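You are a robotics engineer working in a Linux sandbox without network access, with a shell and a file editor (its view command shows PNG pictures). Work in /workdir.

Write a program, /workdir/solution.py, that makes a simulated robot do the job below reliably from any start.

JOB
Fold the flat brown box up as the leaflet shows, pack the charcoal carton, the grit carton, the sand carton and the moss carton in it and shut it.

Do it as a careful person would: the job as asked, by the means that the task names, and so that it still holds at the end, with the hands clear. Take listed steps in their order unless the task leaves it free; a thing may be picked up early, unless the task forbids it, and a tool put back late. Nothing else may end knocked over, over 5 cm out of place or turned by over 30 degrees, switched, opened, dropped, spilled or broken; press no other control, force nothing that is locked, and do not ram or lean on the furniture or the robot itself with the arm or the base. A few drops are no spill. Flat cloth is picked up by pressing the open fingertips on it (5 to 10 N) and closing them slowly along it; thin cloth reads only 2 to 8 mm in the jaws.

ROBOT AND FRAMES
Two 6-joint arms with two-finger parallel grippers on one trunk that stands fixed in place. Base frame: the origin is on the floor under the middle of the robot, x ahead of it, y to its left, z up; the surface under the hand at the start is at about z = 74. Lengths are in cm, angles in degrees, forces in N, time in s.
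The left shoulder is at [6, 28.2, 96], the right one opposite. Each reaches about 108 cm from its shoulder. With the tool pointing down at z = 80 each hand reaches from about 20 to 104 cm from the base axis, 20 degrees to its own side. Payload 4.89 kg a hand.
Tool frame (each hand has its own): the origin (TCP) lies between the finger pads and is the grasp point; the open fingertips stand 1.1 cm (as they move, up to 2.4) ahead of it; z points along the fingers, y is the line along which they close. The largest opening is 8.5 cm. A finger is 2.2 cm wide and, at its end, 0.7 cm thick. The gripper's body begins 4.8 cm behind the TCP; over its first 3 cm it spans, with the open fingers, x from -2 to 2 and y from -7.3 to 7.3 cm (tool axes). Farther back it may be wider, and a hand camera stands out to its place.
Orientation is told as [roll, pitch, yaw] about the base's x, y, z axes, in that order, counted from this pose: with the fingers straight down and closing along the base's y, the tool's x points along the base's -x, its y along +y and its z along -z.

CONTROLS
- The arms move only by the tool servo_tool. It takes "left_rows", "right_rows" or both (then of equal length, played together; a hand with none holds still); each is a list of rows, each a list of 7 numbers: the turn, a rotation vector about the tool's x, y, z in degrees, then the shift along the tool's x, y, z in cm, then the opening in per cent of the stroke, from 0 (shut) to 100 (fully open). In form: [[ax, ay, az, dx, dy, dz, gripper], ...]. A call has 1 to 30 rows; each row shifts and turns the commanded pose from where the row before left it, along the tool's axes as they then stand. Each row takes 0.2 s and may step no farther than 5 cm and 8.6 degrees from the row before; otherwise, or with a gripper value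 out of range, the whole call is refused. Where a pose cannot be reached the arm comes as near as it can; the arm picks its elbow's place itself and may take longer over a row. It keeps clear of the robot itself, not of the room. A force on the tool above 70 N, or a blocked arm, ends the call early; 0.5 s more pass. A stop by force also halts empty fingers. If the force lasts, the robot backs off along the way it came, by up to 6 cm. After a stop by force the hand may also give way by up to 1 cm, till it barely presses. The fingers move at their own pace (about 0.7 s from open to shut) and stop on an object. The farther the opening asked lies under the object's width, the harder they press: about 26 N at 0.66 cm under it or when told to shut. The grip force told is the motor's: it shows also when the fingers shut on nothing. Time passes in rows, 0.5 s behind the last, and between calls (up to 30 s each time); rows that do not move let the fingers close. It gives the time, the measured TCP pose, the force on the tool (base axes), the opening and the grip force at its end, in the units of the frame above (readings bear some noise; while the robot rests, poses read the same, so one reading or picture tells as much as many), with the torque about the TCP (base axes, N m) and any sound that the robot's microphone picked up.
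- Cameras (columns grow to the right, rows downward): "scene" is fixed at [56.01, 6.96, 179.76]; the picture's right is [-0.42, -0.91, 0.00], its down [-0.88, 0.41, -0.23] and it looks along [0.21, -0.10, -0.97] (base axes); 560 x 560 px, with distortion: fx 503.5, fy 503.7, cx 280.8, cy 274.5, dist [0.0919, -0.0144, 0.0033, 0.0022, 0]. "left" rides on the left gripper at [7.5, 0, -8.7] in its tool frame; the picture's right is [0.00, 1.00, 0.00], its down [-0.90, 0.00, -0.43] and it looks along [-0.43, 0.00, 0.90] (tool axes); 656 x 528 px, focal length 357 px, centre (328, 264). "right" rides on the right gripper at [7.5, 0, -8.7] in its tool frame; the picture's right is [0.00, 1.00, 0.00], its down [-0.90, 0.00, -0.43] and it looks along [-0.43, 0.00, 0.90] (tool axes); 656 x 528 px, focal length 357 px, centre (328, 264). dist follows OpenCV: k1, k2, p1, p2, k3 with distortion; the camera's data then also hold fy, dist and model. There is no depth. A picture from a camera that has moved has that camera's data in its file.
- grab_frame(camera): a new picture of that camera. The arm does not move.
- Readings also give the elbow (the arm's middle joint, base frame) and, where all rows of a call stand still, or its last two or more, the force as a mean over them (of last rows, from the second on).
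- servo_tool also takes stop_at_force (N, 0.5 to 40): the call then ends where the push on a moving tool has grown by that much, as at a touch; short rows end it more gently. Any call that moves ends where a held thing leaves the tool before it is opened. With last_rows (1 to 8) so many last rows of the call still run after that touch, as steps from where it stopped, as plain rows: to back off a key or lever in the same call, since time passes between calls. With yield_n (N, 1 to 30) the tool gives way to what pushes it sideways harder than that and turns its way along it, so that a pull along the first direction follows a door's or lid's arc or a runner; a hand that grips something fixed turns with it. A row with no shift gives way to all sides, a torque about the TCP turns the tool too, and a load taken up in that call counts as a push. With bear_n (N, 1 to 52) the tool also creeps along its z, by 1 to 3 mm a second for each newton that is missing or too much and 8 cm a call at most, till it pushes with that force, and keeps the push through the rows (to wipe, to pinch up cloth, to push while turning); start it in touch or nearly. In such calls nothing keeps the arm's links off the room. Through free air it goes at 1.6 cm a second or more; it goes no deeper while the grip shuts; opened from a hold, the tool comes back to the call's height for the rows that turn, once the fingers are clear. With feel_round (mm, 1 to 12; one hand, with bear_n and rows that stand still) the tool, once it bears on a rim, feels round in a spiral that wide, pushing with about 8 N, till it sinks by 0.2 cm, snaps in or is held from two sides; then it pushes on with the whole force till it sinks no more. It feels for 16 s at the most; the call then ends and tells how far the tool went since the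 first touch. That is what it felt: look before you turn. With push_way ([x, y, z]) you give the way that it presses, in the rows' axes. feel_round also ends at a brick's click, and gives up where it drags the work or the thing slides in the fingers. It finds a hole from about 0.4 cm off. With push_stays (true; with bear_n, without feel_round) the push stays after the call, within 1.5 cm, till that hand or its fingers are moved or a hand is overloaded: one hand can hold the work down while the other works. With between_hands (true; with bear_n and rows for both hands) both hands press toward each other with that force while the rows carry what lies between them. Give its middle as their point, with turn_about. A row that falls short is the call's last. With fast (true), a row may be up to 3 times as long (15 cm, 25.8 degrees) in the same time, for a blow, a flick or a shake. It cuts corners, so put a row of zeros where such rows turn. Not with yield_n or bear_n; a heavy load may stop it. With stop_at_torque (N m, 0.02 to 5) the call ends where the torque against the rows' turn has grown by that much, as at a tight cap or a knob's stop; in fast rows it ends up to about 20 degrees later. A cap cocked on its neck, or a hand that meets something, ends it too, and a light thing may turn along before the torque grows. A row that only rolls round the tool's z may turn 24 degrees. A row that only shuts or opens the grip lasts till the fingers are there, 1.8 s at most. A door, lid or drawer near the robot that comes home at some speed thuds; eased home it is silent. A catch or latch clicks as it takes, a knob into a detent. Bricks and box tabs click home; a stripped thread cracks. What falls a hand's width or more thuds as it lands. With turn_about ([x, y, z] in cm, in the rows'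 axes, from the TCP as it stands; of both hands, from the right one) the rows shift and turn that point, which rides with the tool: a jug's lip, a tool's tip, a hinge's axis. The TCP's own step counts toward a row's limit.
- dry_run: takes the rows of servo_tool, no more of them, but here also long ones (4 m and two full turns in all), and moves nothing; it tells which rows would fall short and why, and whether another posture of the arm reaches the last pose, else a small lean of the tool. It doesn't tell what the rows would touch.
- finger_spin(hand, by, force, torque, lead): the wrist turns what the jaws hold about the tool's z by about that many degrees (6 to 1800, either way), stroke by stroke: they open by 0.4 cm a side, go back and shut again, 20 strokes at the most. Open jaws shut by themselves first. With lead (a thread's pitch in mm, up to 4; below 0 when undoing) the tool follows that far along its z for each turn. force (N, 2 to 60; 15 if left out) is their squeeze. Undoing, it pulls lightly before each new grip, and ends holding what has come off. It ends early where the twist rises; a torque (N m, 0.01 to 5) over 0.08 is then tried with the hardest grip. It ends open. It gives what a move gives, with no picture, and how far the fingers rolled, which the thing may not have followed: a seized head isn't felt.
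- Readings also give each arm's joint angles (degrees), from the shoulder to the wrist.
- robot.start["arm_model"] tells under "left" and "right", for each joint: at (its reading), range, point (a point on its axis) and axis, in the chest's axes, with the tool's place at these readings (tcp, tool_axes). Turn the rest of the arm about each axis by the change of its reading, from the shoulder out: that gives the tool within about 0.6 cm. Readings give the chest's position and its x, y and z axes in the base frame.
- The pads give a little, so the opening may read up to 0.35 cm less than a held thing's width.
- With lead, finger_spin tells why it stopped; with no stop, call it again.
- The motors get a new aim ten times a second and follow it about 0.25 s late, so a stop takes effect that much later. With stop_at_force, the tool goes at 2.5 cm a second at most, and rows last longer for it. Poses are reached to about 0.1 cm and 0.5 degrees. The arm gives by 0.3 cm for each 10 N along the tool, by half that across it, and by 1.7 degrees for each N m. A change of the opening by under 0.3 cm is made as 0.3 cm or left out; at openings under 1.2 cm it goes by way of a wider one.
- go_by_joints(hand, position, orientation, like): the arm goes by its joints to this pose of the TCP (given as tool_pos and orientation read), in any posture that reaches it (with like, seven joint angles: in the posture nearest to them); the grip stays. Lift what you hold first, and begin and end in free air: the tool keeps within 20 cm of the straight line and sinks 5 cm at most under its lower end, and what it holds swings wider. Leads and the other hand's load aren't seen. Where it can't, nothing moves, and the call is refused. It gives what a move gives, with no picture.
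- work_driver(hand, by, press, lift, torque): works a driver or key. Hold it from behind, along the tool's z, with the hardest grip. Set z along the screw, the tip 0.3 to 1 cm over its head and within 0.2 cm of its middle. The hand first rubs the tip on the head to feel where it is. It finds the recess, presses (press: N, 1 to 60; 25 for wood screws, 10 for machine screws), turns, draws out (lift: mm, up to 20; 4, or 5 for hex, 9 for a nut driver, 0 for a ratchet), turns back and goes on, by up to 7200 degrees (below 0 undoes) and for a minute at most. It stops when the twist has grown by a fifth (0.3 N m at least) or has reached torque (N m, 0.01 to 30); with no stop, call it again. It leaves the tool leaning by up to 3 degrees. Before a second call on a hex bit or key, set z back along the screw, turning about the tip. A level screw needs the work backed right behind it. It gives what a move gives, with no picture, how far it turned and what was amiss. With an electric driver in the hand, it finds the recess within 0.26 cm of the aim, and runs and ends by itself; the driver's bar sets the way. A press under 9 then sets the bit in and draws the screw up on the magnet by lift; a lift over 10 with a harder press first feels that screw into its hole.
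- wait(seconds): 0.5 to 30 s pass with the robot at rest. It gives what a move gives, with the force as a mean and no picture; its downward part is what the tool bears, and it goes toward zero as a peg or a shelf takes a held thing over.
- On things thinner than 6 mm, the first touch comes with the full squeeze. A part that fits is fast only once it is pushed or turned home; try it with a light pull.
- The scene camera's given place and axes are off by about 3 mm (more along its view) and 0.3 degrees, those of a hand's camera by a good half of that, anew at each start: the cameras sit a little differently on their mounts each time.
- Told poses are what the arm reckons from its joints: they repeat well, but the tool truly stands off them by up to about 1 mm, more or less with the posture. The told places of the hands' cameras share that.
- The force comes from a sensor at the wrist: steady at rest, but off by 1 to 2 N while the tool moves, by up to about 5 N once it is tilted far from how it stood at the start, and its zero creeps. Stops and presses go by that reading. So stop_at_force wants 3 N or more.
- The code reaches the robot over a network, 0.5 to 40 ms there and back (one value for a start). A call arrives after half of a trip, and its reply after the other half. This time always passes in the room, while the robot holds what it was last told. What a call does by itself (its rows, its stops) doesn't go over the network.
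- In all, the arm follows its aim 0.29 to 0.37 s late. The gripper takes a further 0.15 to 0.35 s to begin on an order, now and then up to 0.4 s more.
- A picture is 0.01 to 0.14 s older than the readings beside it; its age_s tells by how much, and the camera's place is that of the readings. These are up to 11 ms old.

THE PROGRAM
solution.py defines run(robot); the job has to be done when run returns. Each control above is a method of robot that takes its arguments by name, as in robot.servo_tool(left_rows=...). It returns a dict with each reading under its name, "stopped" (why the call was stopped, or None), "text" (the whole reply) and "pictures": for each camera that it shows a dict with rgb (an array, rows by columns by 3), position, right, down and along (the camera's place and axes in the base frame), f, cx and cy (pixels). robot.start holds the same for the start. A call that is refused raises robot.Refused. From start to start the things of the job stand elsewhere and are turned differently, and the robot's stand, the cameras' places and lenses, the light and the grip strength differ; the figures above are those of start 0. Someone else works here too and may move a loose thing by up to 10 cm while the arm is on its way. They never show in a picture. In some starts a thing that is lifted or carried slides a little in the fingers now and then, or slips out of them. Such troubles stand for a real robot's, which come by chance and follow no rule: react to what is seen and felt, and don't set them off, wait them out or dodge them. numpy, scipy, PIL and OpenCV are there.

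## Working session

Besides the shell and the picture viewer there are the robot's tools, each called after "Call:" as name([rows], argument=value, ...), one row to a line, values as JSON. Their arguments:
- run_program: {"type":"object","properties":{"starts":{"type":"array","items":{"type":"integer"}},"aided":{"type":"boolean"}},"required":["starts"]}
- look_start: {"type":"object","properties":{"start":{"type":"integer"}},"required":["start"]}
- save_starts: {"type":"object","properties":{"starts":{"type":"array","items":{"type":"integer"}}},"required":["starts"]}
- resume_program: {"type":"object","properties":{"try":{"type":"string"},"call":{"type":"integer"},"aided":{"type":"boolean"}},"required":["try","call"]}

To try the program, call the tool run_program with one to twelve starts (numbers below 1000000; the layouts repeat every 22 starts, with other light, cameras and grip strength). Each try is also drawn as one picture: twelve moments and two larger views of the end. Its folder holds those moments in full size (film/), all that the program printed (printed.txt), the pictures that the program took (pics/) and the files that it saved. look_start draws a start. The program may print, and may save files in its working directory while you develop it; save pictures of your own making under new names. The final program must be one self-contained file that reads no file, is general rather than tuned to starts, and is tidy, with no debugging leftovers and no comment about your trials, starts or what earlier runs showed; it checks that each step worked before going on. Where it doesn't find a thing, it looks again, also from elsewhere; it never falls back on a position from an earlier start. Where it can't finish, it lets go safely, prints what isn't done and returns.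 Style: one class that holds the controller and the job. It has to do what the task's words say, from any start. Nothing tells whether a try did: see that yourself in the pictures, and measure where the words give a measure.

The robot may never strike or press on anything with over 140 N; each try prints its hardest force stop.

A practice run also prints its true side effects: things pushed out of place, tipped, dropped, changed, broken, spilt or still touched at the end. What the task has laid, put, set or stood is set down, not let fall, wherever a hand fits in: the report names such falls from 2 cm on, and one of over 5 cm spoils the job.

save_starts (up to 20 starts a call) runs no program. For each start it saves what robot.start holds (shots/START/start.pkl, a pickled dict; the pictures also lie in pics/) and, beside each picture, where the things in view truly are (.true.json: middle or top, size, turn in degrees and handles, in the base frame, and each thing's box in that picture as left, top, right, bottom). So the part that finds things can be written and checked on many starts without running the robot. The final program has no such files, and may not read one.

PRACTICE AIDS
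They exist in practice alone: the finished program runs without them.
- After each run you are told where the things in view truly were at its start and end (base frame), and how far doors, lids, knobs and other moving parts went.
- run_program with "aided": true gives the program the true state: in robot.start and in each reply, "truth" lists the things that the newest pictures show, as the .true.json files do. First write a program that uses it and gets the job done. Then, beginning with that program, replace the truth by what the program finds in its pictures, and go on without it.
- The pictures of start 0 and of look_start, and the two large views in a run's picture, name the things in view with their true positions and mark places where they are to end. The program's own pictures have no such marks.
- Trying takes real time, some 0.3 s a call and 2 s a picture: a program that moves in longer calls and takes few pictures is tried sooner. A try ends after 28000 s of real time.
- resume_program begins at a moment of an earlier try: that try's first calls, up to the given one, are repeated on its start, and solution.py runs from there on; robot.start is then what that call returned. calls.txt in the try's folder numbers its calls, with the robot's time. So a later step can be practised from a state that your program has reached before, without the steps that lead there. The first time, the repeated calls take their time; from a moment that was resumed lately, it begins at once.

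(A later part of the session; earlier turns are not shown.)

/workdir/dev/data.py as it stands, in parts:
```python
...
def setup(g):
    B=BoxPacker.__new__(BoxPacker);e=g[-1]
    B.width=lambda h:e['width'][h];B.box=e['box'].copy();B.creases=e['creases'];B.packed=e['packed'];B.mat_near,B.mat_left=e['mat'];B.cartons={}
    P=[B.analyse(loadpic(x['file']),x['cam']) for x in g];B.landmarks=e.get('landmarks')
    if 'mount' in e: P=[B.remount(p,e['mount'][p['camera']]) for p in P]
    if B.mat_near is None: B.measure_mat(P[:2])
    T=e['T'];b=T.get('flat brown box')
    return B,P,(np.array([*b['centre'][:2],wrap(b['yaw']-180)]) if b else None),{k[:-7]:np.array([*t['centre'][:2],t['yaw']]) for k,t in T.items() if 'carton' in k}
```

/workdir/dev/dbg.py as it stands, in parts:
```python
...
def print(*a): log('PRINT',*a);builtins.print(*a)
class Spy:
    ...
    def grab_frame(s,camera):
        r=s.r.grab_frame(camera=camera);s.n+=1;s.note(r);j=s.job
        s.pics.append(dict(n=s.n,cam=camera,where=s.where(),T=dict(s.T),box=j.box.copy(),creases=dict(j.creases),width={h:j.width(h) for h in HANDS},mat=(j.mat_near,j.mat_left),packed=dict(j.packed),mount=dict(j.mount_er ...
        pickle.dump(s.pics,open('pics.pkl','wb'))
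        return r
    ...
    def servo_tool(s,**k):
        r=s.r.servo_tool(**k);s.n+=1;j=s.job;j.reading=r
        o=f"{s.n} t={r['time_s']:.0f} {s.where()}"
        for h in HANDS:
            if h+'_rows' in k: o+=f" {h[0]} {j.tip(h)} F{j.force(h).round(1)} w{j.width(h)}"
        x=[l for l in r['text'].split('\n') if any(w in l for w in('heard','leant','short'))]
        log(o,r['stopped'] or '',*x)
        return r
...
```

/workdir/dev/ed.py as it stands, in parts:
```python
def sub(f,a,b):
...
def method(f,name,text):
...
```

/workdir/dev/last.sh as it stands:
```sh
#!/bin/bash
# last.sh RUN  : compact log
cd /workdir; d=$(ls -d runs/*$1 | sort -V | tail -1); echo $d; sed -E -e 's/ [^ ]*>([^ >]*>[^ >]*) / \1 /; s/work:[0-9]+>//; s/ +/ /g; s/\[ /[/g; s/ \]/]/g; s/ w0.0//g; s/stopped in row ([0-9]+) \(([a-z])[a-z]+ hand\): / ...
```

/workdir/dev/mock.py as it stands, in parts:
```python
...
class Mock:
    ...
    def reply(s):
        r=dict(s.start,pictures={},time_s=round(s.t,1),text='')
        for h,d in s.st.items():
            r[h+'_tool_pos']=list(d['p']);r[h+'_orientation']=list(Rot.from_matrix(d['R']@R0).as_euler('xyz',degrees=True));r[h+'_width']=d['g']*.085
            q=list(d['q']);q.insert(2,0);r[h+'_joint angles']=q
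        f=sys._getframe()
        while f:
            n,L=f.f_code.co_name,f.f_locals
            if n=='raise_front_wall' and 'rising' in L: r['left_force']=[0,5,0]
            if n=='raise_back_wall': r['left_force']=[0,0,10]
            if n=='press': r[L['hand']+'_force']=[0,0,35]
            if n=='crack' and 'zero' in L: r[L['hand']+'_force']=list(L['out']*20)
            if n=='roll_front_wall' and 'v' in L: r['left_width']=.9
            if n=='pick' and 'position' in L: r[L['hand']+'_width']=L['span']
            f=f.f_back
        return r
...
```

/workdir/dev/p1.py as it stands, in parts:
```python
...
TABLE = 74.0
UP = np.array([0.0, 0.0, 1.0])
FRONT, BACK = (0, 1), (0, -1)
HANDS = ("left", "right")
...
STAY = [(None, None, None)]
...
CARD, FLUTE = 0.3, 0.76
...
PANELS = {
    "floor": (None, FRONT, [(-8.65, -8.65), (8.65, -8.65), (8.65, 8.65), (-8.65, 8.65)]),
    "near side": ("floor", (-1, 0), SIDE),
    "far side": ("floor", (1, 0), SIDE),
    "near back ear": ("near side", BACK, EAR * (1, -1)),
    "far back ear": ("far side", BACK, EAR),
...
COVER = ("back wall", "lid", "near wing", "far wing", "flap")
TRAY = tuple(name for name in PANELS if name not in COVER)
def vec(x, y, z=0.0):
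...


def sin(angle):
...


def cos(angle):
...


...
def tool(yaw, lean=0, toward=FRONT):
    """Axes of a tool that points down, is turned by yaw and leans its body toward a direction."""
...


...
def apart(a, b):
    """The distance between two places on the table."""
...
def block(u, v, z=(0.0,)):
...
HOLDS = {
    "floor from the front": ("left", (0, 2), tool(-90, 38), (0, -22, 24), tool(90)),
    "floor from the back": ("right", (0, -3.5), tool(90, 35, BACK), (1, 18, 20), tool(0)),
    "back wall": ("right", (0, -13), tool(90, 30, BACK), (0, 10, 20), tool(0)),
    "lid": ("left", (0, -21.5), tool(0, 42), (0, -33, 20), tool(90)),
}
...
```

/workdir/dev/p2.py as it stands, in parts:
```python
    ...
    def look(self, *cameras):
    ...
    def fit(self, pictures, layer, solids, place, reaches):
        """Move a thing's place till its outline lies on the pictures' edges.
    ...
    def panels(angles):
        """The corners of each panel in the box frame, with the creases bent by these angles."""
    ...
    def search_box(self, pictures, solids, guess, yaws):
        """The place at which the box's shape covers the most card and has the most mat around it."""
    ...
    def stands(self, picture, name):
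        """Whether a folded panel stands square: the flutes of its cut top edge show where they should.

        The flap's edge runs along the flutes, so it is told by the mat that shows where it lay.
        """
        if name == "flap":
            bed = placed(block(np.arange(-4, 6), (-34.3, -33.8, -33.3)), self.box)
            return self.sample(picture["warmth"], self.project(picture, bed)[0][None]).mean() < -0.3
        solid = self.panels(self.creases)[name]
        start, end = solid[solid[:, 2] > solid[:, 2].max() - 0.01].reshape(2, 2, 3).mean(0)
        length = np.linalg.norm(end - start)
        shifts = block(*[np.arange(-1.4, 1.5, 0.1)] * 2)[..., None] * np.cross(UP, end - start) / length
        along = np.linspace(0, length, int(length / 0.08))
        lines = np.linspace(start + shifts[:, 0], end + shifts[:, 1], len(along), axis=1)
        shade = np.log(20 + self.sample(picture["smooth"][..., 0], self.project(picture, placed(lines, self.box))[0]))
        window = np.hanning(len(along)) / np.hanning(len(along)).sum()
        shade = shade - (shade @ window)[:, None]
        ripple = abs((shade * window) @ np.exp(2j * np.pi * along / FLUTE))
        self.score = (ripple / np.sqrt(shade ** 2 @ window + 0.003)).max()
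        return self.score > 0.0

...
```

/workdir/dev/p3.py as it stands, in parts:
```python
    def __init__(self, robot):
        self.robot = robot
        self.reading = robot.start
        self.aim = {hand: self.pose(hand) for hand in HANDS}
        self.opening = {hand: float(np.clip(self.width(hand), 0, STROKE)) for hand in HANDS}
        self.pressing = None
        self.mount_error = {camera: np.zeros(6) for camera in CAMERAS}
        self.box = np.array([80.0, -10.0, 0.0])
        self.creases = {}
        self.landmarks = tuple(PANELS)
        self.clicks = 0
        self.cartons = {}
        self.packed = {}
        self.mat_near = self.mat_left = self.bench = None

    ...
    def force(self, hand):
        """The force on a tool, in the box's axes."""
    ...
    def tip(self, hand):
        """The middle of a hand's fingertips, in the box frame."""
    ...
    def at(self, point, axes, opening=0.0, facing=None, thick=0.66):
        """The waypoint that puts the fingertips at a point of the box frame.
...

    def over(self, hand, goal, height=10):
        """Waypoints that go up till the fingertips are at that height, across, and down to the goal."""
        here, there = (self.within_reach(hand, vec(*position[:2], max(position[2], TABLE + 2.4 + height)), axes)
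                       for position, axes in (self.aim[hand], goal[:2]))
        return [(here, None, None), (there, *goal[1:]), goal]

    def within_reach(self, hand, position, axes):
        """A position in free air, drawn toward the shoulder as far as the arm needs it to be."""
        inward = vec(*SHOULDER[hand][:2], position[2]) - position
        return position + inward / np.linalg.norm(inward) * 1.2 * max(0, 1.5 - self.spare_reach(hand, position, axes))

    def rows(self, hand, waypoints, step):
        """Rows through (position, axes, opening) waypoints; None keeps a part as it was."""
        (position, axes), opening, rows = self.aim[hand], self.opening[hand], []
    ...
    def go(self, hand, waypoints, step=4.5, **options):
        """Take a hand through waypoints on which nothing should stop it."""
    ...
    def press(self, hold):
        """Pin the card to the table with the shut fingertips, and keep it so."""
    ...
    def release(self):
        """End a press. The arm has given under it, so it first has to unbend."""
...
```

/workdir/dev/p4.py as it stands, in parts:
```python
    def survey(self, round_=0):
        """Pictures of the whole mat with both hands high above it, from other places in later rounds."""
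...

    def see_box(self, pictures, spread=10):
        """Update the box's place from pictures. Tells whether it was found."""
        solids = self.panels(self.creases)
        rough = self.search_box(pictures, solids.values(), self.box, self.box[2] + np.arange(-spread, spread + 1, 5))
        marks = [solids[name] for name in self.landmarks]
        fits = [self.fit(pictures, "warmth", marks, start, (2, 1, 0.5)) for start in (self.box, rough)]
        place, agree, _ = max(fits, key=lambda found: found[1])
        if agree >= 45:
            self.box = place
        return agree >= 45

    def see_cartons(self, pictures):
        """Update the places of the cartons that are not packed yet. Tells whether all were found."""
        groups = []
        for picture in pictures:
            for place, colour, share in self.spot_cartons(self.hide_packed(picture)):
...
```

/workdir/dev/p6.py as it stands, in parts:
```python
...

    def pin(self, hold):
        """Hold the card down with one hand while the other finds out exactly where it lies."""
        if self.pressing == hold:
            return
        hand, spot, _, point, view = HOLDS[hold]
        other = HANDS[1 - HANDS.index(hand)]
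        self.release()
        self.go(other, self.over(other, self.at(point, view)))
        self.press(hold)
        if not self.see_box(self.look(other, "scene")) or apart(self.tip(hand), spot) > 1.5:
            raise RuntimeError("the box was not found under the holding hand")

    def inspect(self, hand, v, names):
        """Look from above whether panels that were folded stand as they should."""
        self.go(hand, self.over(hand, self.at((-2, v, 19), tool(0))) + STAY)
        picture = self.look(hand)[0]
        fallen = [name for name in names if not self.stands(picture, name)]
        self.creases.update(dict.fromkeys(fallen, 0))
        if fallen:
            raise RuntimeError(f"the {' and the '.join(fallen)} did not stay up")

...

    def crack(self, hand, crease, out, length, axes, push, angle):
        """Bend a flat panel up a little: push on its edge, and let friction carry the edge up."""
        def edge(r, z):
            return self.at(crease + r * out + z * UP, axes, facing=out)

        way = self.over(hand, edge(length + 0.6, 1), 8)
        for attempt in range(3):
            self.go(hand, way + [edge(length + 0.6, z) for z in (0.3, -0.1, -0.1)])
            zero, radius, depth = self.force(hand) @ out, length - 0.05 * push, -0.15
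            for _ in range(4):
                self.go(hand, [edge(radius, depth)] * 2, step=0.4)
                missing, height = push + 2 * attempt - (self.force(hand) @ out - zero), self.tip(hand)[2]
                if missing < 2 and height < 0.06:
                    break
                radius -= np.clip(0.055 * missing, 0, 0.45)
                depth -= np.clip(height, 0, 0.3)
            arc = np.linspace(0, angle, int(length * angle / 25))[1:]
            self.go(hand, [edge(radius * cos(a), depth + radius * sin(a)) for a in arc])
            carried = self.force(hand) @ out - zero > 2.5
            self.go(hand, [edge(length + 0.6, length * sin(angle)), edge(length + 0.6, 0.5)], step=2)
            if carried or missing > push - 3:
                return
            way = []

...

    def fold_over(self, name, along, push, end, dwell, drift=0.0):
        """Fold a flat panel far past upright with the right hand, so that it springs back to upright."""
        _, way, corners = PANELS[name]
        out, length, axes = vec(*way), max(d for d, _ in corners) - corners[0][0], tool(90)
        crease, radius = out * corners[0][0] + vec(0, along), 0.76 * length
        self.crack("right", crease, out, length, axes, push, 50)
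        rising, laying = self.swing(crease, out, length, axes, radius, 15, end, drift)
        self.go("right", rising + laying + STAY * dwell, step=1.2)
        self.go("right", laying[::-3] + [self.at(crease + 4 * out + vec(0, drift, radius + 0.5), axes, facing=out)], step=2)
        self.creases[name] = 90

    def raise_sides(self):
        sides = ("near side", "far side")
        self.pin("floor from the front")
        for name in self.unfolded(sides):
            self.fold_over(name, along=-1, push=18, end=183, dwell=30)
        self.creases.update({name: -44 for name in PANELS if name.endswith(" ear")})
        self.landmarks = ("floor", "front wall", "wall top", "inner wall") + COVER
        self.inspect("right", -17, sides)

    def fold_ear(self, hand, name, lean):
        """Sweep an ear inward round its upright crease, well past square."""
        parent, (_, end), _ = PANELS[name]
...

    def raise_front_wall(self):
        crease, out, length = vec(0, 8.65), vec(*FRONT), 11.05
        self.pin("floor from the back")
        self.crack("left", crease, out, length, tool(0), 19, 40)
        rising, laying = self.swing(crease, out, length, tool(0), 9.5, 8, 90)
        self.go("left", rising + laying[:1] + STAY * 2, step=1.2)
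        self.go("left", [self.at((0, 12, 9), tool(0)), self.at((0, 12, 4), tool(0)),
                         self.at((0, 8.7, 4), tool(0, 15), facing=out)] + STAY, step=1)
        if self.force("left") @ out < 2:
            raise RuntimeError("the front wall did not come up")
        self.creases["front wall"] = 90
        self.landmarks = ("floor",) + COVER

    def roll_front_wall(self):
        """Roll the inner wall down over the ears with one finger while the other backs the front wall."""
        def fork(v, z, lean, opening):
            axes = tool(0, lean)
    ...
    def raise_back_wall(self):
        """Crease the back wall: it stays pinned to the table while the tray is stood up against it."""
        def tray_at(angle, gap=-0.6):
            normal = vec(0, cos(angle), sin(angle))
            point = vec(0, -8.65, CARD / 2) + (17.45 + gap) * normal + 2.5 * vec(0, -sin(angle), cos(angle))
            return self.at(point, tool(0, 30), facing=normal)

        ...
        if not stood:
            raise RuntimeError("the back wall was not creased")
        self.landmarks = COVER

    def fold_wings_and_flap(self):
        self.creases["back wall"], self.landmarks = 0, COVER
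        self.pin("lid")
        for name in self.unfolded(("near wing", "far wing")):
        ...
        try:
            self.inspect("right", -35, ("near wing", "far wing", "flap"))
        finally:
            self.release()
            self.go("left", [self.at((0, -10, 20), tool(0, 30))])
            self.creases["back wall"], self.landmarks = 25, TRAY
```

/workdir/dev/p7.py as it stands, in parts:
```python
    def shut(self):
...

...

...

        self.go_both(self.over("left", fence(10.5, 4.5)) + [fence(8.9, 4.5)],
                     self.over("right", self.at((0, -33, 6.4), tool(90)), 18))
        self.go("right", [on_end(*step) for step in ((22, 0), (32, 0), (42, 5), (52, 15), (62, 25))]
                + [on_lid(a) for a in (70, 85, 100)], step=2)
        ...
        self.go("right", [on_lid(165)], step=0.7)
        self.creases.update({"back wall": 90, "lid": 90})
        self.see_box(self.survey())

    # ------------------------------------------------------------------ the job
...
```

```bash
cd /workdir/dev; for s in 2 4 19 20; do ./last.sh start$s | grep -E "runs|PRINT|==|STANDS|STOP" | grep -v touch | tr '\n' '|' | sed 's/ STANDS//g;s/ True//g' | fold -w 3000; echo; done
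```

```text
runs/033_start2| near side 0.35| far side 0.65| == true [69.9, -22.5, 74.1] -2 LBE=-44 LFE=-44 LS=95 RBE=-44 RFE=-44 RS=95| far back ear 0.65| near back ear 0.67| == true [69.9, -22.5, 74.1] -2 LBE=89 LFE=-44 LS=84 RBE=90 RFE=-44 RS=84| far front ear 0.62| near front ear 0.66| == true [70.0, -22.5, 74.1] -2 LBE=89 LFE=89 LS=83 RBE=88 RFE=89 RS=85|PRINT Setback: the front wall did not come up.| == true [70.4, -23.1, 74.1] -2 FW=89 IW=1 LBE=88 LS=83 RBE=88 RFE=89 RS=85 WT=23| == true [70.4, -22.9, 74.1] -2 IW=110 LBE=88 RBE=88 RS=91 WT=70| == true [69.9, -12.4, 74.1] 0 IW=98 LBE=88 L=1 RBE=88 RS=91 WT=81|PRINT Setback: the box was not found under the holding hand.|PRINT Setback: the box was not found under the holding hand.| near wing 0.67| far wing 0.61| flap 0.61| == true [70.0, -14.2, 76.4] 3 tilt 15 BW=15 IW=98 LBE=88 LLW=91 LF=83 RBE=88 RLW=91 RS=91 WT=81|PRINT The box is folded, packed and shut.|
runs/033_start4| near side 0.03| far side 0.63| == true [74.1, -19.3, 74.1] 0 LBE=-44 LFE=-44 LS=94 RS=15| far back ear 0.66| near back ear 0.09| == true [74.1, -19.3, 74.1] 0 LBE=89 LFE=-44 LS=84 RS=12| far front ear 0.55| near front ear 0.25| == true [74.2, -19.2, 74.1] 0 LBE=89 LFE=89 LS=83 RS=12|PRINT Setback: the front wall did not come up.|PRINT Setback: the front wall did not come up.|PRINT Setback: the front wall did not come up.|PRINT Not done: raising the front wall, rolling the front wall over, making room for the lid, locking the tabs, raising the back wall, folding the wings and the flap in, packing the cartons, shutting |
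runs/033_start19|PRINT Setback: the left hand was held up (out of reach).|PRINT Setback: the hands were held up (out of reach).|PRINT Setback: the hands were held up (out of reach).|PRINT Not done: sliding the blank into reach, raising the sides, folding the ears in, raising the front wall, rolling the front wall over, making room for the lid, locking the tabs, raising the back w|
runs/033_start20| near side 0.26| far side 0.58| == true [69.9, -22.8, 74.1] 0 LBE=-44 LFE=-44 LS=94 RBE=-44 RFE=-44 RS=95| far back ear 0.62| near back ear 0.67| == true [69.9, -22.8, 74.1] 0 LBE=89 LFE=-44 LS=83 RBE=90 RFE=-44 RS=84| far front ear 0.63| near front ear 0.67| == true [69.9, -22.7, 74.1] 1 LBE=89 LFE=89 LS=84 RBE=89 RFE=89 RS=84|PRINT Setback: the front wall did not come up.|PRINT Setback: the front wall did not come up.|PRINT Setback: the front wall did not come up.|PRINT Not done: raising the front wall, rolling the front wall over, making room for the lid, locking the tabs, raising the back wall, folding the wings and the flap in, packing the cartons, shutting |
```

```bash
cd /workdir/dev; for s in 2 4 20; do ./last.sh start$s | grep -E "raise_front_wall" | head -24| cut -d' ' -f1,3- | sed 's/raise_front_wall:[0-9]*>//'; echo; done; ./last.sh start4 | grep -E "crack|fold_over" | head -12;  ./last.sh start19 | sed -n 7,16p
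```

```text
84 crack:797 l [-0.02 20.93 0.01] F[-2.5 1. 3.8] 
85 crack:800 l [0.09 19.98 0.03] F[0.1 15.2 6.9] 
86 crack:800 l [0.17 19.88 0.03] F[-2.7 19.8 7.7] 
87 crack:807 l [0.01 16.72 6.13] F[-0.2 -0. -0.2] 
88 crack:809 l [-0.03 20.89 0.48] F[-0.2 -0. 0.] 
89 crack:797 l [-0.04 20.88 0.] F[-1.3 0.7 2.4] 
90 crack:800 l [0.19 20.31 0.02] F[-1.6 24.7 7.4] 
91 crack:807 l [0.02 16.93 6.36] F[-0. 0.1 -0.4] 
92 crack:809 l [0.07 20.86 0.45] F[0. -0.1 0.3] 
93 crack:797 l [0.04 20.87 0.04] F[0.6 0.2 2.8] 
94 crack:800 l [0.14 20.28 0.02] F[-1. 24.8 5.9] 
95 crack:807 l [0.05 17.12 6.33] F[0.8 2.9 -0.2] 
96 crack:809 l [-0.04 20.89 0.52] F[-0.2 0.1 0.1] 
97 attempt:1016>raise_front_wall:876 l [0.03 10. 9.67] F[-0.3 0.3 -0.1] 
98 attempt:1016>raise_front_wall:876 l [0.02 9.35 9.71] F[-0.2 0.5 0.] 
99 attempt:1016>raise_front_wall:877 l [0.01 9.31 4.06] F[-0.4 -0.2 -0.5] 
109 pin:773 l [1.03 17.94 20.05] F[-0.2 -0.3 -0.1] 
115 crack:797 l [0.01 20.89 0.01] F[-1.9 0.6 3.3] 
116 crack:800 l [0.17 20.32 0.03] F[-0.6 23.9 5.6] 
117 crack:807 l [0.02 17.03 6.36] F[0.4 2.3 -0.9] 
118 crack:809 l [0. 20.91 0.56] F[-0.4 -0.3 -0.1] 
119 crack:797 l [0.01 20.89 0.03] F[0.9 0.5 2.2] 
120 crack:800 l [0.07 20.16 0.04] F[-2.7 22.7 6.4] 
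121 crack:807 l [0.03 17.09 6.4] F[-0.3 2.9 -0.2] 

70 crack:797 l [0.03 20.99 -0.08] F[0.9 0.5 1.1] 
71 crack:800 l [0.11 19.97 -0.08] F[-0.1 15.1 2.8] 
72 crack:800 l [0.15 19.83 -0.07] F[-0.9 18.6 4.1] 
73 crack:807 l [-0.03 16.86 6.16] F[0.4 0.5 -0.5] 
74 crack:809 l [0.06 20.97 0.53] F[-0.1 0.7 -0.1] 
75 crack:797 l [0.06 20.93 -0.07] F[0.3 0.2 0.1] 
76 crack:800 l [0.21 20.25 -0.07] F[-0.4 21.6 1.6] 
77 crack:807 l [-0.02 17.01 6.37] F[0.3 0.3 -0.6] 
78 crack:809 l [0.01 21. 0.55] F[0.6 0.3 0.3] 
79 crack:797 l [0.01 20.93 -0.05] F[0.7 0.1 -0.1] 
80 crack:800 l [0.12 20.25 -0.07] F[-2.1 23. 1.9] 
81 crack:807 l [0.03 17.04 6.44] F[0.6 0.4 -0.8] 
82 crack:809 l [0.01 20.96 0.59] F[0.5 0.1 -0.3] 
83 attempt:1016>raise_front_wall:876 l [0.02 10.07 9.71] F[0.2 0.5 -0.6] 
84 attempt:1016>raise_front_wall:876 l [0.03 9.42 9.75] F[0.2 0.6 -0.8] 
85 attempt:1016>raise_front_wall:877 l [-0.01 9.31 4.08] F[-0.1 -0.2 -1.1] 
95 pin:773 l [0.99 18. 20.07] F[0.5 0.2 -0.9] 
101 crack:797 l [-0.01 20.9 0.] F[0.1 -0.1 -0.5] 
102 crack:800 l [0.22 20.21 0.05] F[0.2 22.9 2.1] 
103 crack:807 l [-0.01 16.95 6.46] F[0.7 0.7 -0.8] 
104 crack:809 l [0.01 20.84 0.64] F[0.4 0.2 -0.7] 
105 crack:797 l [0.05 20.83 0.04] F[0.2 0.3 -0.8] 
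106 crack:800 l [0.09 20.23 -0.01] F[-0.1 21.8 2.1] 
107 crack:807 l [-0.05 16.96 6.54] F[0.3 0.2 -1.] 

100 crack:797 l [0.11 21.03 0.01] F[-0.6 -0.5 0.8] 
101 crack:800 l [0.14 20.05 0.01] F[-1.5 15.4 3.7] 
102 crack:800 l [0.18 19.96 0.03] F[0.1 18.1 3.7] 
103 crack:807 l [0.06 16.94 6.27] F[0.1 -0. -0.8] 
104 crack:809 l [0.1 21.04 0.53] F[-0.1 -0.9 -0.8] 
105 crack:797 l [0.13 21.02 0.02] F[0.1 0.1 1.2] 
106 crack:800 l [0.22 20.38 0.01] F[0.2 24.3 4.4] 
107 crack:807 l [0.03 17.05 6.37] F[0. 0.1 -0.5] 
108 crack:809 l [0.02 21.06 0.57] F[0.1 0.2 -0.4] 
109 crack:797 l [0.06 21.03 0.02] F[0.3 0.5 1.9] 
110 crack:800 l [0.2 20.31 0.01] F[-1.3 23.5 3.6] 
111 crack:807 l [0.09 17.02 6.43] F[-0.6 0. -0.6] 
112 crack:809 l [0.06 21.06 0.53] F[-0.2 -0.2 -0.1] 
113 attempt:1016>raise_front_wall:876 l [0.07 10.11 9.67] F[-0.6 0. -0.4] 
114 attempt:1016>raise_front_wall:876 l [0.09 9.49 9.69] F[-0.2 0.2 -0.4] 
115 attempt:1016>raise_front_wall:877 l [0.08 9.39 4.04] F[-0.4 -0.4 -0.7] 
125 pin:773 l [1.09 17.97 20.08] F[0.2 0.3 -1.] 
131 crack:797 l [0.11 21.08 0.08] F[0.3 0. -0.6] 
132 crack:800 l [0.29 20.33 0.04] F[1.8 22.5 2.] 
133 crack:807 l [0.07 17.06 6.48] F[0.2 0.2 -0.6] 
134 crack:809 l [0.12 21.03 0.64] F[-0.1 -0.4 -0.1] 
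135 crack:797 l [0.12 21.07 0.08] F[-0.1 -0.1 -0.3] 
136 crack:800 l [0.22 20.33 0.08] F[-0.9 21.7 3.4] 
137 crack:800 l [0.24 20.29 0.03] F[-0.7 20.4 3.9] 

28 t=42 fold_over:832>crack:797 r [-15.25 -0.85 0.03] F[-0.4 -0.1 0.3] 
29 t=44 fold_over:832>crack:800 r [-14.15 -0.92 -0.08] F[-11.8 -1.2 1.7] 
30 t=45 fold_over:832>crack:800 r [-13.91 -0.93 -0.12] F[-16.6 -3.3 3.1] 
31 t=47 fold_over:832>crack:807 r [-12.51 -0.95 3.3] F[-20.6 -4.2 11.7] 
32 t=48 fold_over:832>crack:809 r [-15.23 -0.84 0.59] F[0.2 -0.1 0.6] 
33 t=55 raise_sides:842>fold_over:834 r [-5.31 -0.82 0.25] F[-1.4 -0.7 2.7] 
34 t=60 raise_sides:842>fold_over:834 r [-5.3 -0.82 0.25] F[-1.3 -0.9 2.4] 
35 t=63 raise_sides:842>fold_over:835 r [-13.33 -0.83 4.61] F[-0.6 -0.1 -0.1] 
36 t=66 fold_over:832>crack:797 r [15.22 -0.78 0.02] F[0.2 -0.6 0.] 
37 t=68 fold_over:832>crack:800 r [14.45 -1.07 0.32] F[21. -3.2 0.6] 
38 t=69 fold_over:832>crack:800 r [14.43 -1.08 0.06] F[20.9 -3.4 1.1] 
39 t=70 fold_over:832>crack:800 r [14.42 -1.08 0.03] F[21.4 -3.1 1.3] 
 CAL [84.65 -5.76 -21.57] [-0.04 -0.06 -0.3 -0.25 0.08 -0.07] [0.05 0.01 -0.39 -0.07 -0.02 0.04] [0.16 0.08 0.45 -0.16 0.15 0.07]
11 t=13 shift_carton:678>pick:635 l [-21.6 6.96 21.55] F[-0.1 0.8 -0.3] w6.23 left hand out of reach, approached as far as the arm can: row 14 (row 14: joint 6 at its end (1 is at the shoulder); short
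PRINT Setback: the left hand was held up (out of reach).
12 t=14 attempt:1020>withdraw:1003 l [-21.6 6.97 21.93] F[0.1 0.7 -0.2] w7.45 
13 t=15 attempt:1020>withdraw:1004 l [-21.59 6.92 24.96] F[0. 0.5 -0.5] w7.45 
14 t=17 attempt:1020>withdraw:1003 r [-5.29 -23.63 24.63] F[-0.9 0.1 0.4] w1.19 
15 t=18 attempt:1020>withdraw:1004 r [-5.29 -23.63 24.63] F[-0.5 -0.1 0.5] w1.19 
16 t=19 find_things:564>survey:530 l [-21.5 6.86 25.45] F[-0.1 0.4 -0.2] w8.53 r [-4.89 -23.97 26.96] F[-1.2 -0.3 -0.2] w8.53 left hand out of reach, approached as far as the arm can: row 2 (row 2: jo
PRINT Setback: the hands were held up (out of reach).
17 t=20 attempt:1020>withdraw:1003 l [-21.5 6.86 25.46] F[-0.3 0.3 -0.4] w8.53 
```

```bash
cd /workdir/dev; for s in 2 4 20; do ./last.sh start$s | sed '/raise_sides/q' | grep BOX | cut -d' ' -f4-10 | tr '\n' '|'; echo; done;  ./last.sh start2 | sed -n '/raise_back_wall/,/crack/p' | grep -E "BOX|PRINT|press:22[89]|back_wall" | cut -c1-120;  ./last.sh start2 | sed -n '/shut/,$p'
```

```text
[75.24 -24.89 -29.71] true [75.2, -25.1, 74.1]|[75.23 -24.9 -29.78] true [75.2, -25.1, 74.1]|[72.01 -22.31 -7.93] true [72.0, -22.5, 74.2]|[69.76 -22.3 -1.46] true [69.8, -22.5, 74.2]|
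[82.01 -22.01 19.6] true [82.4, -21.9, 74.2]|[74.51 -19.45 4.62] true [74.7, -19.6, 74.2]|[73.88 -19.1 0.45] true [74.0, -19.2, 74.2]|
[75.86 -31.06 2.96] true [75.9, -30.9, 74.2]|[75.85 -30.99 3.3] true [75.9, -30.9, 74.2]|[75.85 -30.97 3.29] true [75.9, -30.9, 74.2]|[75.85 -30.98 3.28] true [75.9, -30.9, 74.2]|[69.67 -22.7 0.62] true [69.7, -22.7, 74.2]|
158 t=317 attempt:1016>raise_back_wall:944 l [0.14 9.12 2.9] F[-0.7 11.8 1.6] 
159 t=323 attempt:1016>raise_back_wall:945 l [0.07 -12.64 17.86] F[1.1 1. 7.9] 
160 t=325 attempt:1016>raise_back_wall:945 l [0.07 -12.64 17.85] F[1.1 0.9 8.] 
161 t=328 attempt:1016>raise_back_wall:947 l [0.09 1.61 14.35] F[-1.8 1.6 2.9] 
162 t=329 attempt:1016>raise_back_wall:948 l [0.05 7.58 20.18] F[-0.5 -1. -1.3] 
167 t=339 pin:774>press:228 l [-0.1 -21.59 0.58] F[-8.3 4.2 30.8] 
 BOX True [69.64 -13.77 2.94] true [69.8, -14.2, 76.8] 3 tilt 18 BW=18 IW=98 LBE=88 RBE=89 RS=91 WT=81
PRINT Setback: the box was not found under the holding hand.
 BOX True [70.53 -13.71 5.41] true [69.8, -13.8, 74.1] 3 BW=18 IW=98 LBE=88 L=-1 RBE=89 RS=91 WT=81
182 t=361 pin:774>press:228 l [0.02 -21.51 0.57] F[-8.1 5.4 31.3] 
 BOX True [69.64 -13.79 2.99] true [69.8, -14.2, 76.6] 3 tilt 16 BW=16 IW=98 LBE=88 RBE=89 RS=91 WT=81
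PRINT Setback: the box was not found under the holding hand.
 BOX True [69.1 -14.17 7.41] true [69.8, -13.8, 74.1] 3 BW=16 IW=98 LBE=88 L=-1 RBE=89 RS=91 WT=81
197 t=383 pin:774>press:228 l [0.02 -21.53 0.55] F[-7.7 5.3 31.3] 
 BOX True [69.64 -13.85 3.1] true [69.9, -14.2, 76.6] 3 tilt 16 BW=16 IW=98 LBE=88 RBE=89 RS=91 WT=81
314 t=588 attempt:1016>shut:984 l [0.05 9.69 4.5] F[-0.2 -1.5 -1.9] w6.04 r [-0.02 -32.98 6.39] F[-0.8 0. 0.9] 
315 t=592 attempt:1016>shut:986 r [-0.02 -12.15 14.71] F[-1.3 -1.1 1.4] 
316 t=597 attempt:1016>shut:988 r [-0.05 2.4 9.57] F[-1.8 -1.2 1.] 
317 t=599 attempt:1016>shut:989 l [0.12 7.92 6.95] F[-0.5 -1.4 -1.7] w6.04 
318 t=600 attempt:1016>shut:990 r [-0.04 2.83 8.31] F[-1. -1.5 1.3] 
319 t=601 attempt:1016>shut:991 l [0.05 12.85 7.56] F[-0.4 -1.9 -1.7] w6.04 
320 t=608 attempt:1016>shut:992 r [-0.04 3.14 5.75] F[-1.8 -1.1 1.3] 
321 t=609 attempt:1016>shut:992 r [-0.04 3.14 5.75] F[-1.6 -1.3 1.4] 
322 t=610 attempt:1016>shut:993 r [-0.06 2.59 8.93] F[-2. -0.8 -0.1] 
323 t=614 shut:995>survey:530 l [5.1 19.66 39.04] F[0. 0.1 -0.4] w8.5 r [2.89 -26.18 38.96] F[-0.6 0.1 0.1] w8.5 
 BOX True [69.86 -13.41 2.63] true [70.0, -13.6, 74.1] 3 BW=16 IW=98 LBE=88 LLW=91 LF=83 RBE=88 RLW=91 WT=81
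PRINT The box is folded, packed and shut.
```

```bash
cd /workdir/dev && python3 - <<'E'
from ed import *
import re
sub('p3.py','        self.landmarks = tuple(PANELS)\n','')
method('p3.py','over','''
    def over(self, hand, goal, height=10):
        """Waypoints that go up till the fingertips are at that height, across, and down to the goal.

        A wide turn goes by way of the wrist's middle.
        """
        poses = self.aim[hand], goal[:2]
        here, there = (self.within_reach(hand, vec(*p[:2], max(p[2], TABLE + 2.4 + height)), axes) for p, axes in poses)
        yaws = [np.degrees(np.arctan2(-axes[0, 1], axes[1, 1])) for _, axes in poses]
        axes = tool(np.mean(yaws))
        halfway = [(self.within_reach(hand, (here + there) / 2, axes), axes, goal[2])] * int(np.ptp(yaws) > 150)
        return [(here, None, None), *halfway, (there, *goal[1:]), goal]
''')
method('p4.py','see_box','''
    def see_box(self, pictures, spread=10):
        """Update the box's place by the panels that lie flat, or by the finished tray. Tells whether it was found."""
        if self.pressing == "lid":
            solids = {name: solid for name, solid in self.panels({**self.creases, "back wall": 0}).items() if name in COVER}
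        else:
            solids = self.panels(self.creases)
        marks = [solid for name, solid in solids.items() if solid[:, 2].max() < 1 or self.clicks and name in TRAY]
        rough = self.search_box(pictures, solids.values(), self.box, self.box[2] + np.arange(-spread, spread + 1, 5))
        fits = [self.fit(pictures, "warmth", marks, start, (2, 1, 0.5)) for start in (self.box, rough)]
        place, agree, _ = max(fits, key=lambda found: found[1])
        if agree >= 45:
            self.box = place
        return agree >= 45
''')
s=open('p6.py').read()
s=re.sub(r'\n +self.landmarks = [^\n]*','',s)
s=s.replace('''        self.creases["back wall"], self.landmarks = 0, COVER\n''','')
open('p6.py','w').write(s)
sub('p6.py','''        try:
            self.inspect("right", -35, ("near wing", "far wing", "flap"))
        finally:
            self.release()
            self.go("left", [self.at((0, -10, 20), tool(0, 30))])
            self.creases["back wall"], self.landmarks = 25, TRAY
''','''        self.inspect("right", -35, ("near wing", "far wing", "flap"))
        self.release()
        self.go("left", [self.at((0, -10, 20), tool(0, 30))])
''')
sub('p6.py','''            raise RuntimeError("the back wall was not creased")
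''','''            raise RuntimeError("the back wall was not creased")
        self.creases["back wall"] = 22
''')
sub('p6.py','gap=-0.6','gap=-0.45')
method('p6.py','pin','''
    def pin(self, hold):
        """Hold the card down with one hand while the other finds out exactly where it lies."""
        hand, spot, _, point, view = HOLDS[hold]
        other = HANDS[1 - HANDS.index(hand)]
        for _ in range(3):
            if self.pressing == hold and apart(self.tip(hand), spot) < 1.5:
                return
            self.release()
            self.go(other, self.over(other, self.at(point, view), 20))
            self.press(hold)
            if not self.see_box(self.look(other, "scene")):
                break
        raise RuntimeError("the box was not found under the holding hand")
''')
sub('p6.py','''        picture = self.look(hand)[0]
        fallen''','''        picture = self.look(hand)[0]
        self.see_box([picture])
        fallen''')
sub('p6.py','def crack(self, hand, crease, out, length, axes, push, angle):','def crack(self, hand, crease, out, length, axes, push, angle=56):')
sub('p6.py','''[edge(radius * cos(a), depth + radius * sin(a)) for a in arc]''','''[edge(radius * cos(a), depth + (length - 0.3) * sin(a)) for a in arc]''')
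method('p6.py','swing','')
method('p6.py','fold_over','''
    def fold_over(self, name, along, push, end, dwell, drift=0.0):
        """Fold a flat panel far past upright with the right hand, so that it springs back to upright."""
        _, way, corners = PANELS[name]
        out, length, axes = vec(*way), max(d for d, _ in corners) - corners[0][0], tool(90)
        crease, radius = out * corners[0][0] + vec(0, along), 0.76 * length

        def on_edge(a):
            height = CARD / 2 + max(0.3, radius - length * (1 - sin(a)) - cos(a))
            aside = drift * np.interp(a, (50, 90), (0, 1))
            return self.at(crease + out * (length * cos(a) + CARD / 2) + vec(0, aside, height), axes, facing=out)

        def on_face(a):
            up_face, normal = out * cos(a) + UP * sin(a), out * sin(a) - UP * cos(a)
            return self.at(crease + vec(0, drift, CARD / 2) + radius * up_face + CARD / 2 * normal, axes, facing=out)

        self.crack("right", crease, out, length, axes, push)
        laying = [on_face(a) for a in np.linspace(90, end, 10)]
        self.go("right", [on_edge(a) for a in np.arange(15, 90, 30 / length)] + laying + STAY * dwell, step=1.2)
        self.go("right", laying[::-3] + [self.at(crease + 4 * out + vec(0, drift, radius + 0.5), axes, facing=out)], step=2)
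        self.creases[name] = 90
''')
method('p6.py','raise_front_wall','''
    def raise_front_wall(self):
        """Bend the front wall's free end up, slip the leaning fingers under it and stand the wall up."""
        def under(radius, angle, lean):
            axes = tool(0, lean)
            return self.at(vec(0, 8.7 + radius * cos(angle), CARD / 2 + radius * sin(angle)) + 0.66 * axes[:, 1], axes)

        self.pin("floor from the back")
        self.crack("left", vec(0, 13.95), vec(*FRONT), 5.75, tool(0), 16)
        self.go("left", [under(*step) for step in ((11.5, 5, 35), (9.5, 6, 35))], step=1)
        self.go("left", [under(*step) for step in ((8.8, 20, 35), (8, 32, 35), (6.3, 45, 35),
                                                   (4.4, 62, 35), (4.2, 76, 25), (4, 90, 15))] + STAY * 2, step=0.8)
        if self.force("left")[1] < 2:
            raise RuntimeError("the front wall did not come up")
        self.creases["front wall"] = 90
''')
sub('p2.py','''        start, end = solid[solid[:, 2] > solid[:, 2].max() - 0.01].reshape(2, 2, 3).mean(0)
        length = np.linalg.norm(end - start)
        shifts = block(*[np.arange(-1.4, 1.5, 0.1)] * 2)[..., None] * np.cross(UP, end - start) / length
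        along = np.linspace(0, length, int(length / 0.08))
        lines = np.linspace(start + shifts[:, 0], end + shifts[:, 1], len(along), axis=1)
''','''        start, end = solid[solid[:, 2] > solid[:, 2].max() - 0.01].reshape(2, 2, 3).mean(0)
        way, along = (end - start) / apart(start, end), np.arange(0, min(apart(start, end), 8), 0.08)
        beside = start + block(*[np.arange(-1.4, 1.5, 0.1)] * 2)[..., None] * np.cross(UP, way)
        lines = np.linspace(beside[:, 0], beside[:, 1] + along[-1] * way, len(along), axis=1)
''')
sub('p2.py','self.score > 0.0','self.score > 0.4')
sub('p7.py','self.at((0, -33, 6.4), tool(90)), 18))','self.at((0, -33, 2.5), tool(90)), 18))')
sub('p7.py','((22, 0), (32, 0)','((7, 0), (14, 0), (22, 0), (32, 0)')
sub('p7.py','''        self.creases.update({"back wall": 90, "lid": 90})
        self.see_box(self.survey())
''','''        pictures = self.survey()
        self.see_box(pictures)
        shapes = [{**self.creases, "back wall": wall, "lid": lid} for wall, lid in ((89, 91), (88, 85), (85, 72), (70, 50), (22, 0))]
        self.agree = [self.fit(pictures, "warmth", self.panels(shape).values(), self.box, (0.7, 0.4))[1] for shape in shapes]
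        print(self.agree)
''')
sub('mock.py',"n=='raise_front_wall' and 'rising' in L: r['left_force']=[0,5,0]","n=='raise_front_wall' and 'crack' not in seen and 'pin' not in seen: r['left_force']=[0,5,0]")
sub('mock.py',"        f=sys._getframe()","        f=sys._getframe();seen=[]")
sub('mock.py',"            f=f.f_back","            seen.append(n);f=f.f_back")
sub('dbg.py',"        x=[l for","        if j.pressing and HOLDS[j.pressing][0]+'_rows' not in k: o+=f' pin{j.force(HOLDS[j.pressing][0]).round()}'.replace('.','')\n        x=[l for")
sub('dbg.py',',landmarks=j.landmarks',',pressing=j.pressing,clicks=j.clicks')
sub('data.py',"B.landmarks=e.get('landmarks')","B.pressing=e.get('pressing');B.clicks=e.get('clicks')")
E
./mk.sh x2.py && sh allmock.sh | grep -v ^15; cat > sm.sh <<'E'
#!/bin/bash
# summary of the last N runs
cd /workdir/dev; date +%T; for d in $(ls -d ../runs/* | sort -V | tail -${1:-1}); do ./last.sh $(basename $d) | grep -E "runs|PRINT|STANDS|STOP|${2:-zzz}" | grep -v touch | sed -E 's/ STANDS .* (True|False)/\1/; s/True//; s/PRINT //; s/Not done: ([^,]*).*/ND \1/' | tr '\n' '|'; echo; done
E
chmod +x sm.sh
```

```text
0:     cover = np.zeros(picture["clear"].shape, np.uint8)
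0:                      ~~~~~~~^^^^^^^^^
0: TypeError: 'NoneType' object is not subscriptable
0: 
1:     cover = np.zeros(picture["clear"].shape, np.uint8)
1:                      ~~~~~~~^^^^^^^^^
1: TypeError: 'NoneType' object is not subscriptable
1: 
2:     cover = np.zeros(picture["clear"].shape, np.uint8)
2:                      ~~~~~~~^^^^^^^^^
2: TypeError: 'NoneType' object is not subscriptable
2: 
3:     cover = np.zeros(picture["clear"].shape, np.uint8)
3:                      ~~~~~~~^^^^^^^^^
3: TypeError: 'NoneType' object is not subscriptable
3: 
4:     cover = np.zeros(picture["clear"].shape, np.uint8)
4:                      ~~~~~~~^^^^^^^^^
4: TypeError: 'NoneType' object is not subscriptable
4: 
5:     cover = np.zeros(picture["clear"].shape, np.uint8)
5:                      ~~~~~~~^^^^^^^^^
5: TypeError: 'NoneType' object is not subscriptable
5: 
6:     cover = np.zeros(picture["clear"].shape, np.uint8)
6:                      ~~~~~~~^^^^^^^^^
6: TypeError: 'NoneType' object is not subscriptable
6: 
7:     cover = np.zeros(picture["clear"].shape, np.uint8)
7:                      ~~~~~~~^^^^^^^^^
7: TypeError: 'NoneType' object is not subscriptable
7: 
8:     cover = np.zeros(picture["clear"].shape, np.uint8)
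8:                      ~~~~~~~^^^^^^^^^
8: TypeError: 'NoneType' object is not subscriptable
8: 
9:     cover = np.zeros(picture["clear"].shape, np.uint8)
9:                      ~~~~~~~^^^^^^^^^
9: TypeError: 'NoneType' object is not subscriptable
9: 
10:     cover = np.zeros(picture["clear"].shape, np.uint8)
10:                      ~~~~~~~^^^^^^^^^
10: TypeError: 'NoneType' object is not subscriptable
10: 
11:     cover = np.zeros(picture["clear"].shape, np.uint8)
11:                      ~~~~~~~^^^^^^^^^
11: TypeError: 'NoneType' object is not subscriptable
11: 
12:     cover = np.zeros(picture["clear"].shape, np.uint8)
12:                      ~~~~~~~^^^^^^^^^
12: TypeError: 'NoneType' object is not subscriptable
12: 
13:     cover = np.zeros(picture["clear"].shape, np.uint8)
13:                      ~~~~~~~^^^^^^^^^
13: TypeError: 'NoneType' object is not subscriptable
13: 
14:     cover = np.zeros(picture["clear"].shape, np.uint8)
14:                      ~~~~~~~^^^^^^^^^
14: TypeError: 'NoneType' object is not subscriptable
14: 
16:     cover = np.zeros(picture["clear"].shape, np.uint8)
16:                      ~~~~~~~^^^^^^^^^
16: TypeError: 'NoneType' object is not subscriptable
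16: 
17:     cover = np.zeros(picture["clear"].shape, np.uint8)
17:                      ~~~~~~~^^^^^^^^^
17: TypeError: 'NoneType' object is not subscriptable
17: 
18:     cover = np.zeros(picture["clear"].shape, np.uint8)
18:                      ~~~~~~~^^^^^^^^^
18: TypeError: 'NoneType' object is not subscriptable
18: 
19:     cover = np.zeros(picture["clear"].shape, np.uint8)
19:                      ~~~~~~~^^^^^^^^^
19: TypeError: 'NoneType' object is not subscriptable
19: 
20:     cover = np.zeros(picture["clear"].shape, np.uint8)
20:                      ~~~~~~~^^^^^^^^^
20: TypeError: 'NoneType' object is not subscriptable
20: 
21:     cover = np.zeros(picture["clear"].shape, np.uint8)
21:                      ~~~~~~~^^^^^^^^^
21: TypeError: 'NoneType' object is not subscriptable
21: 
```

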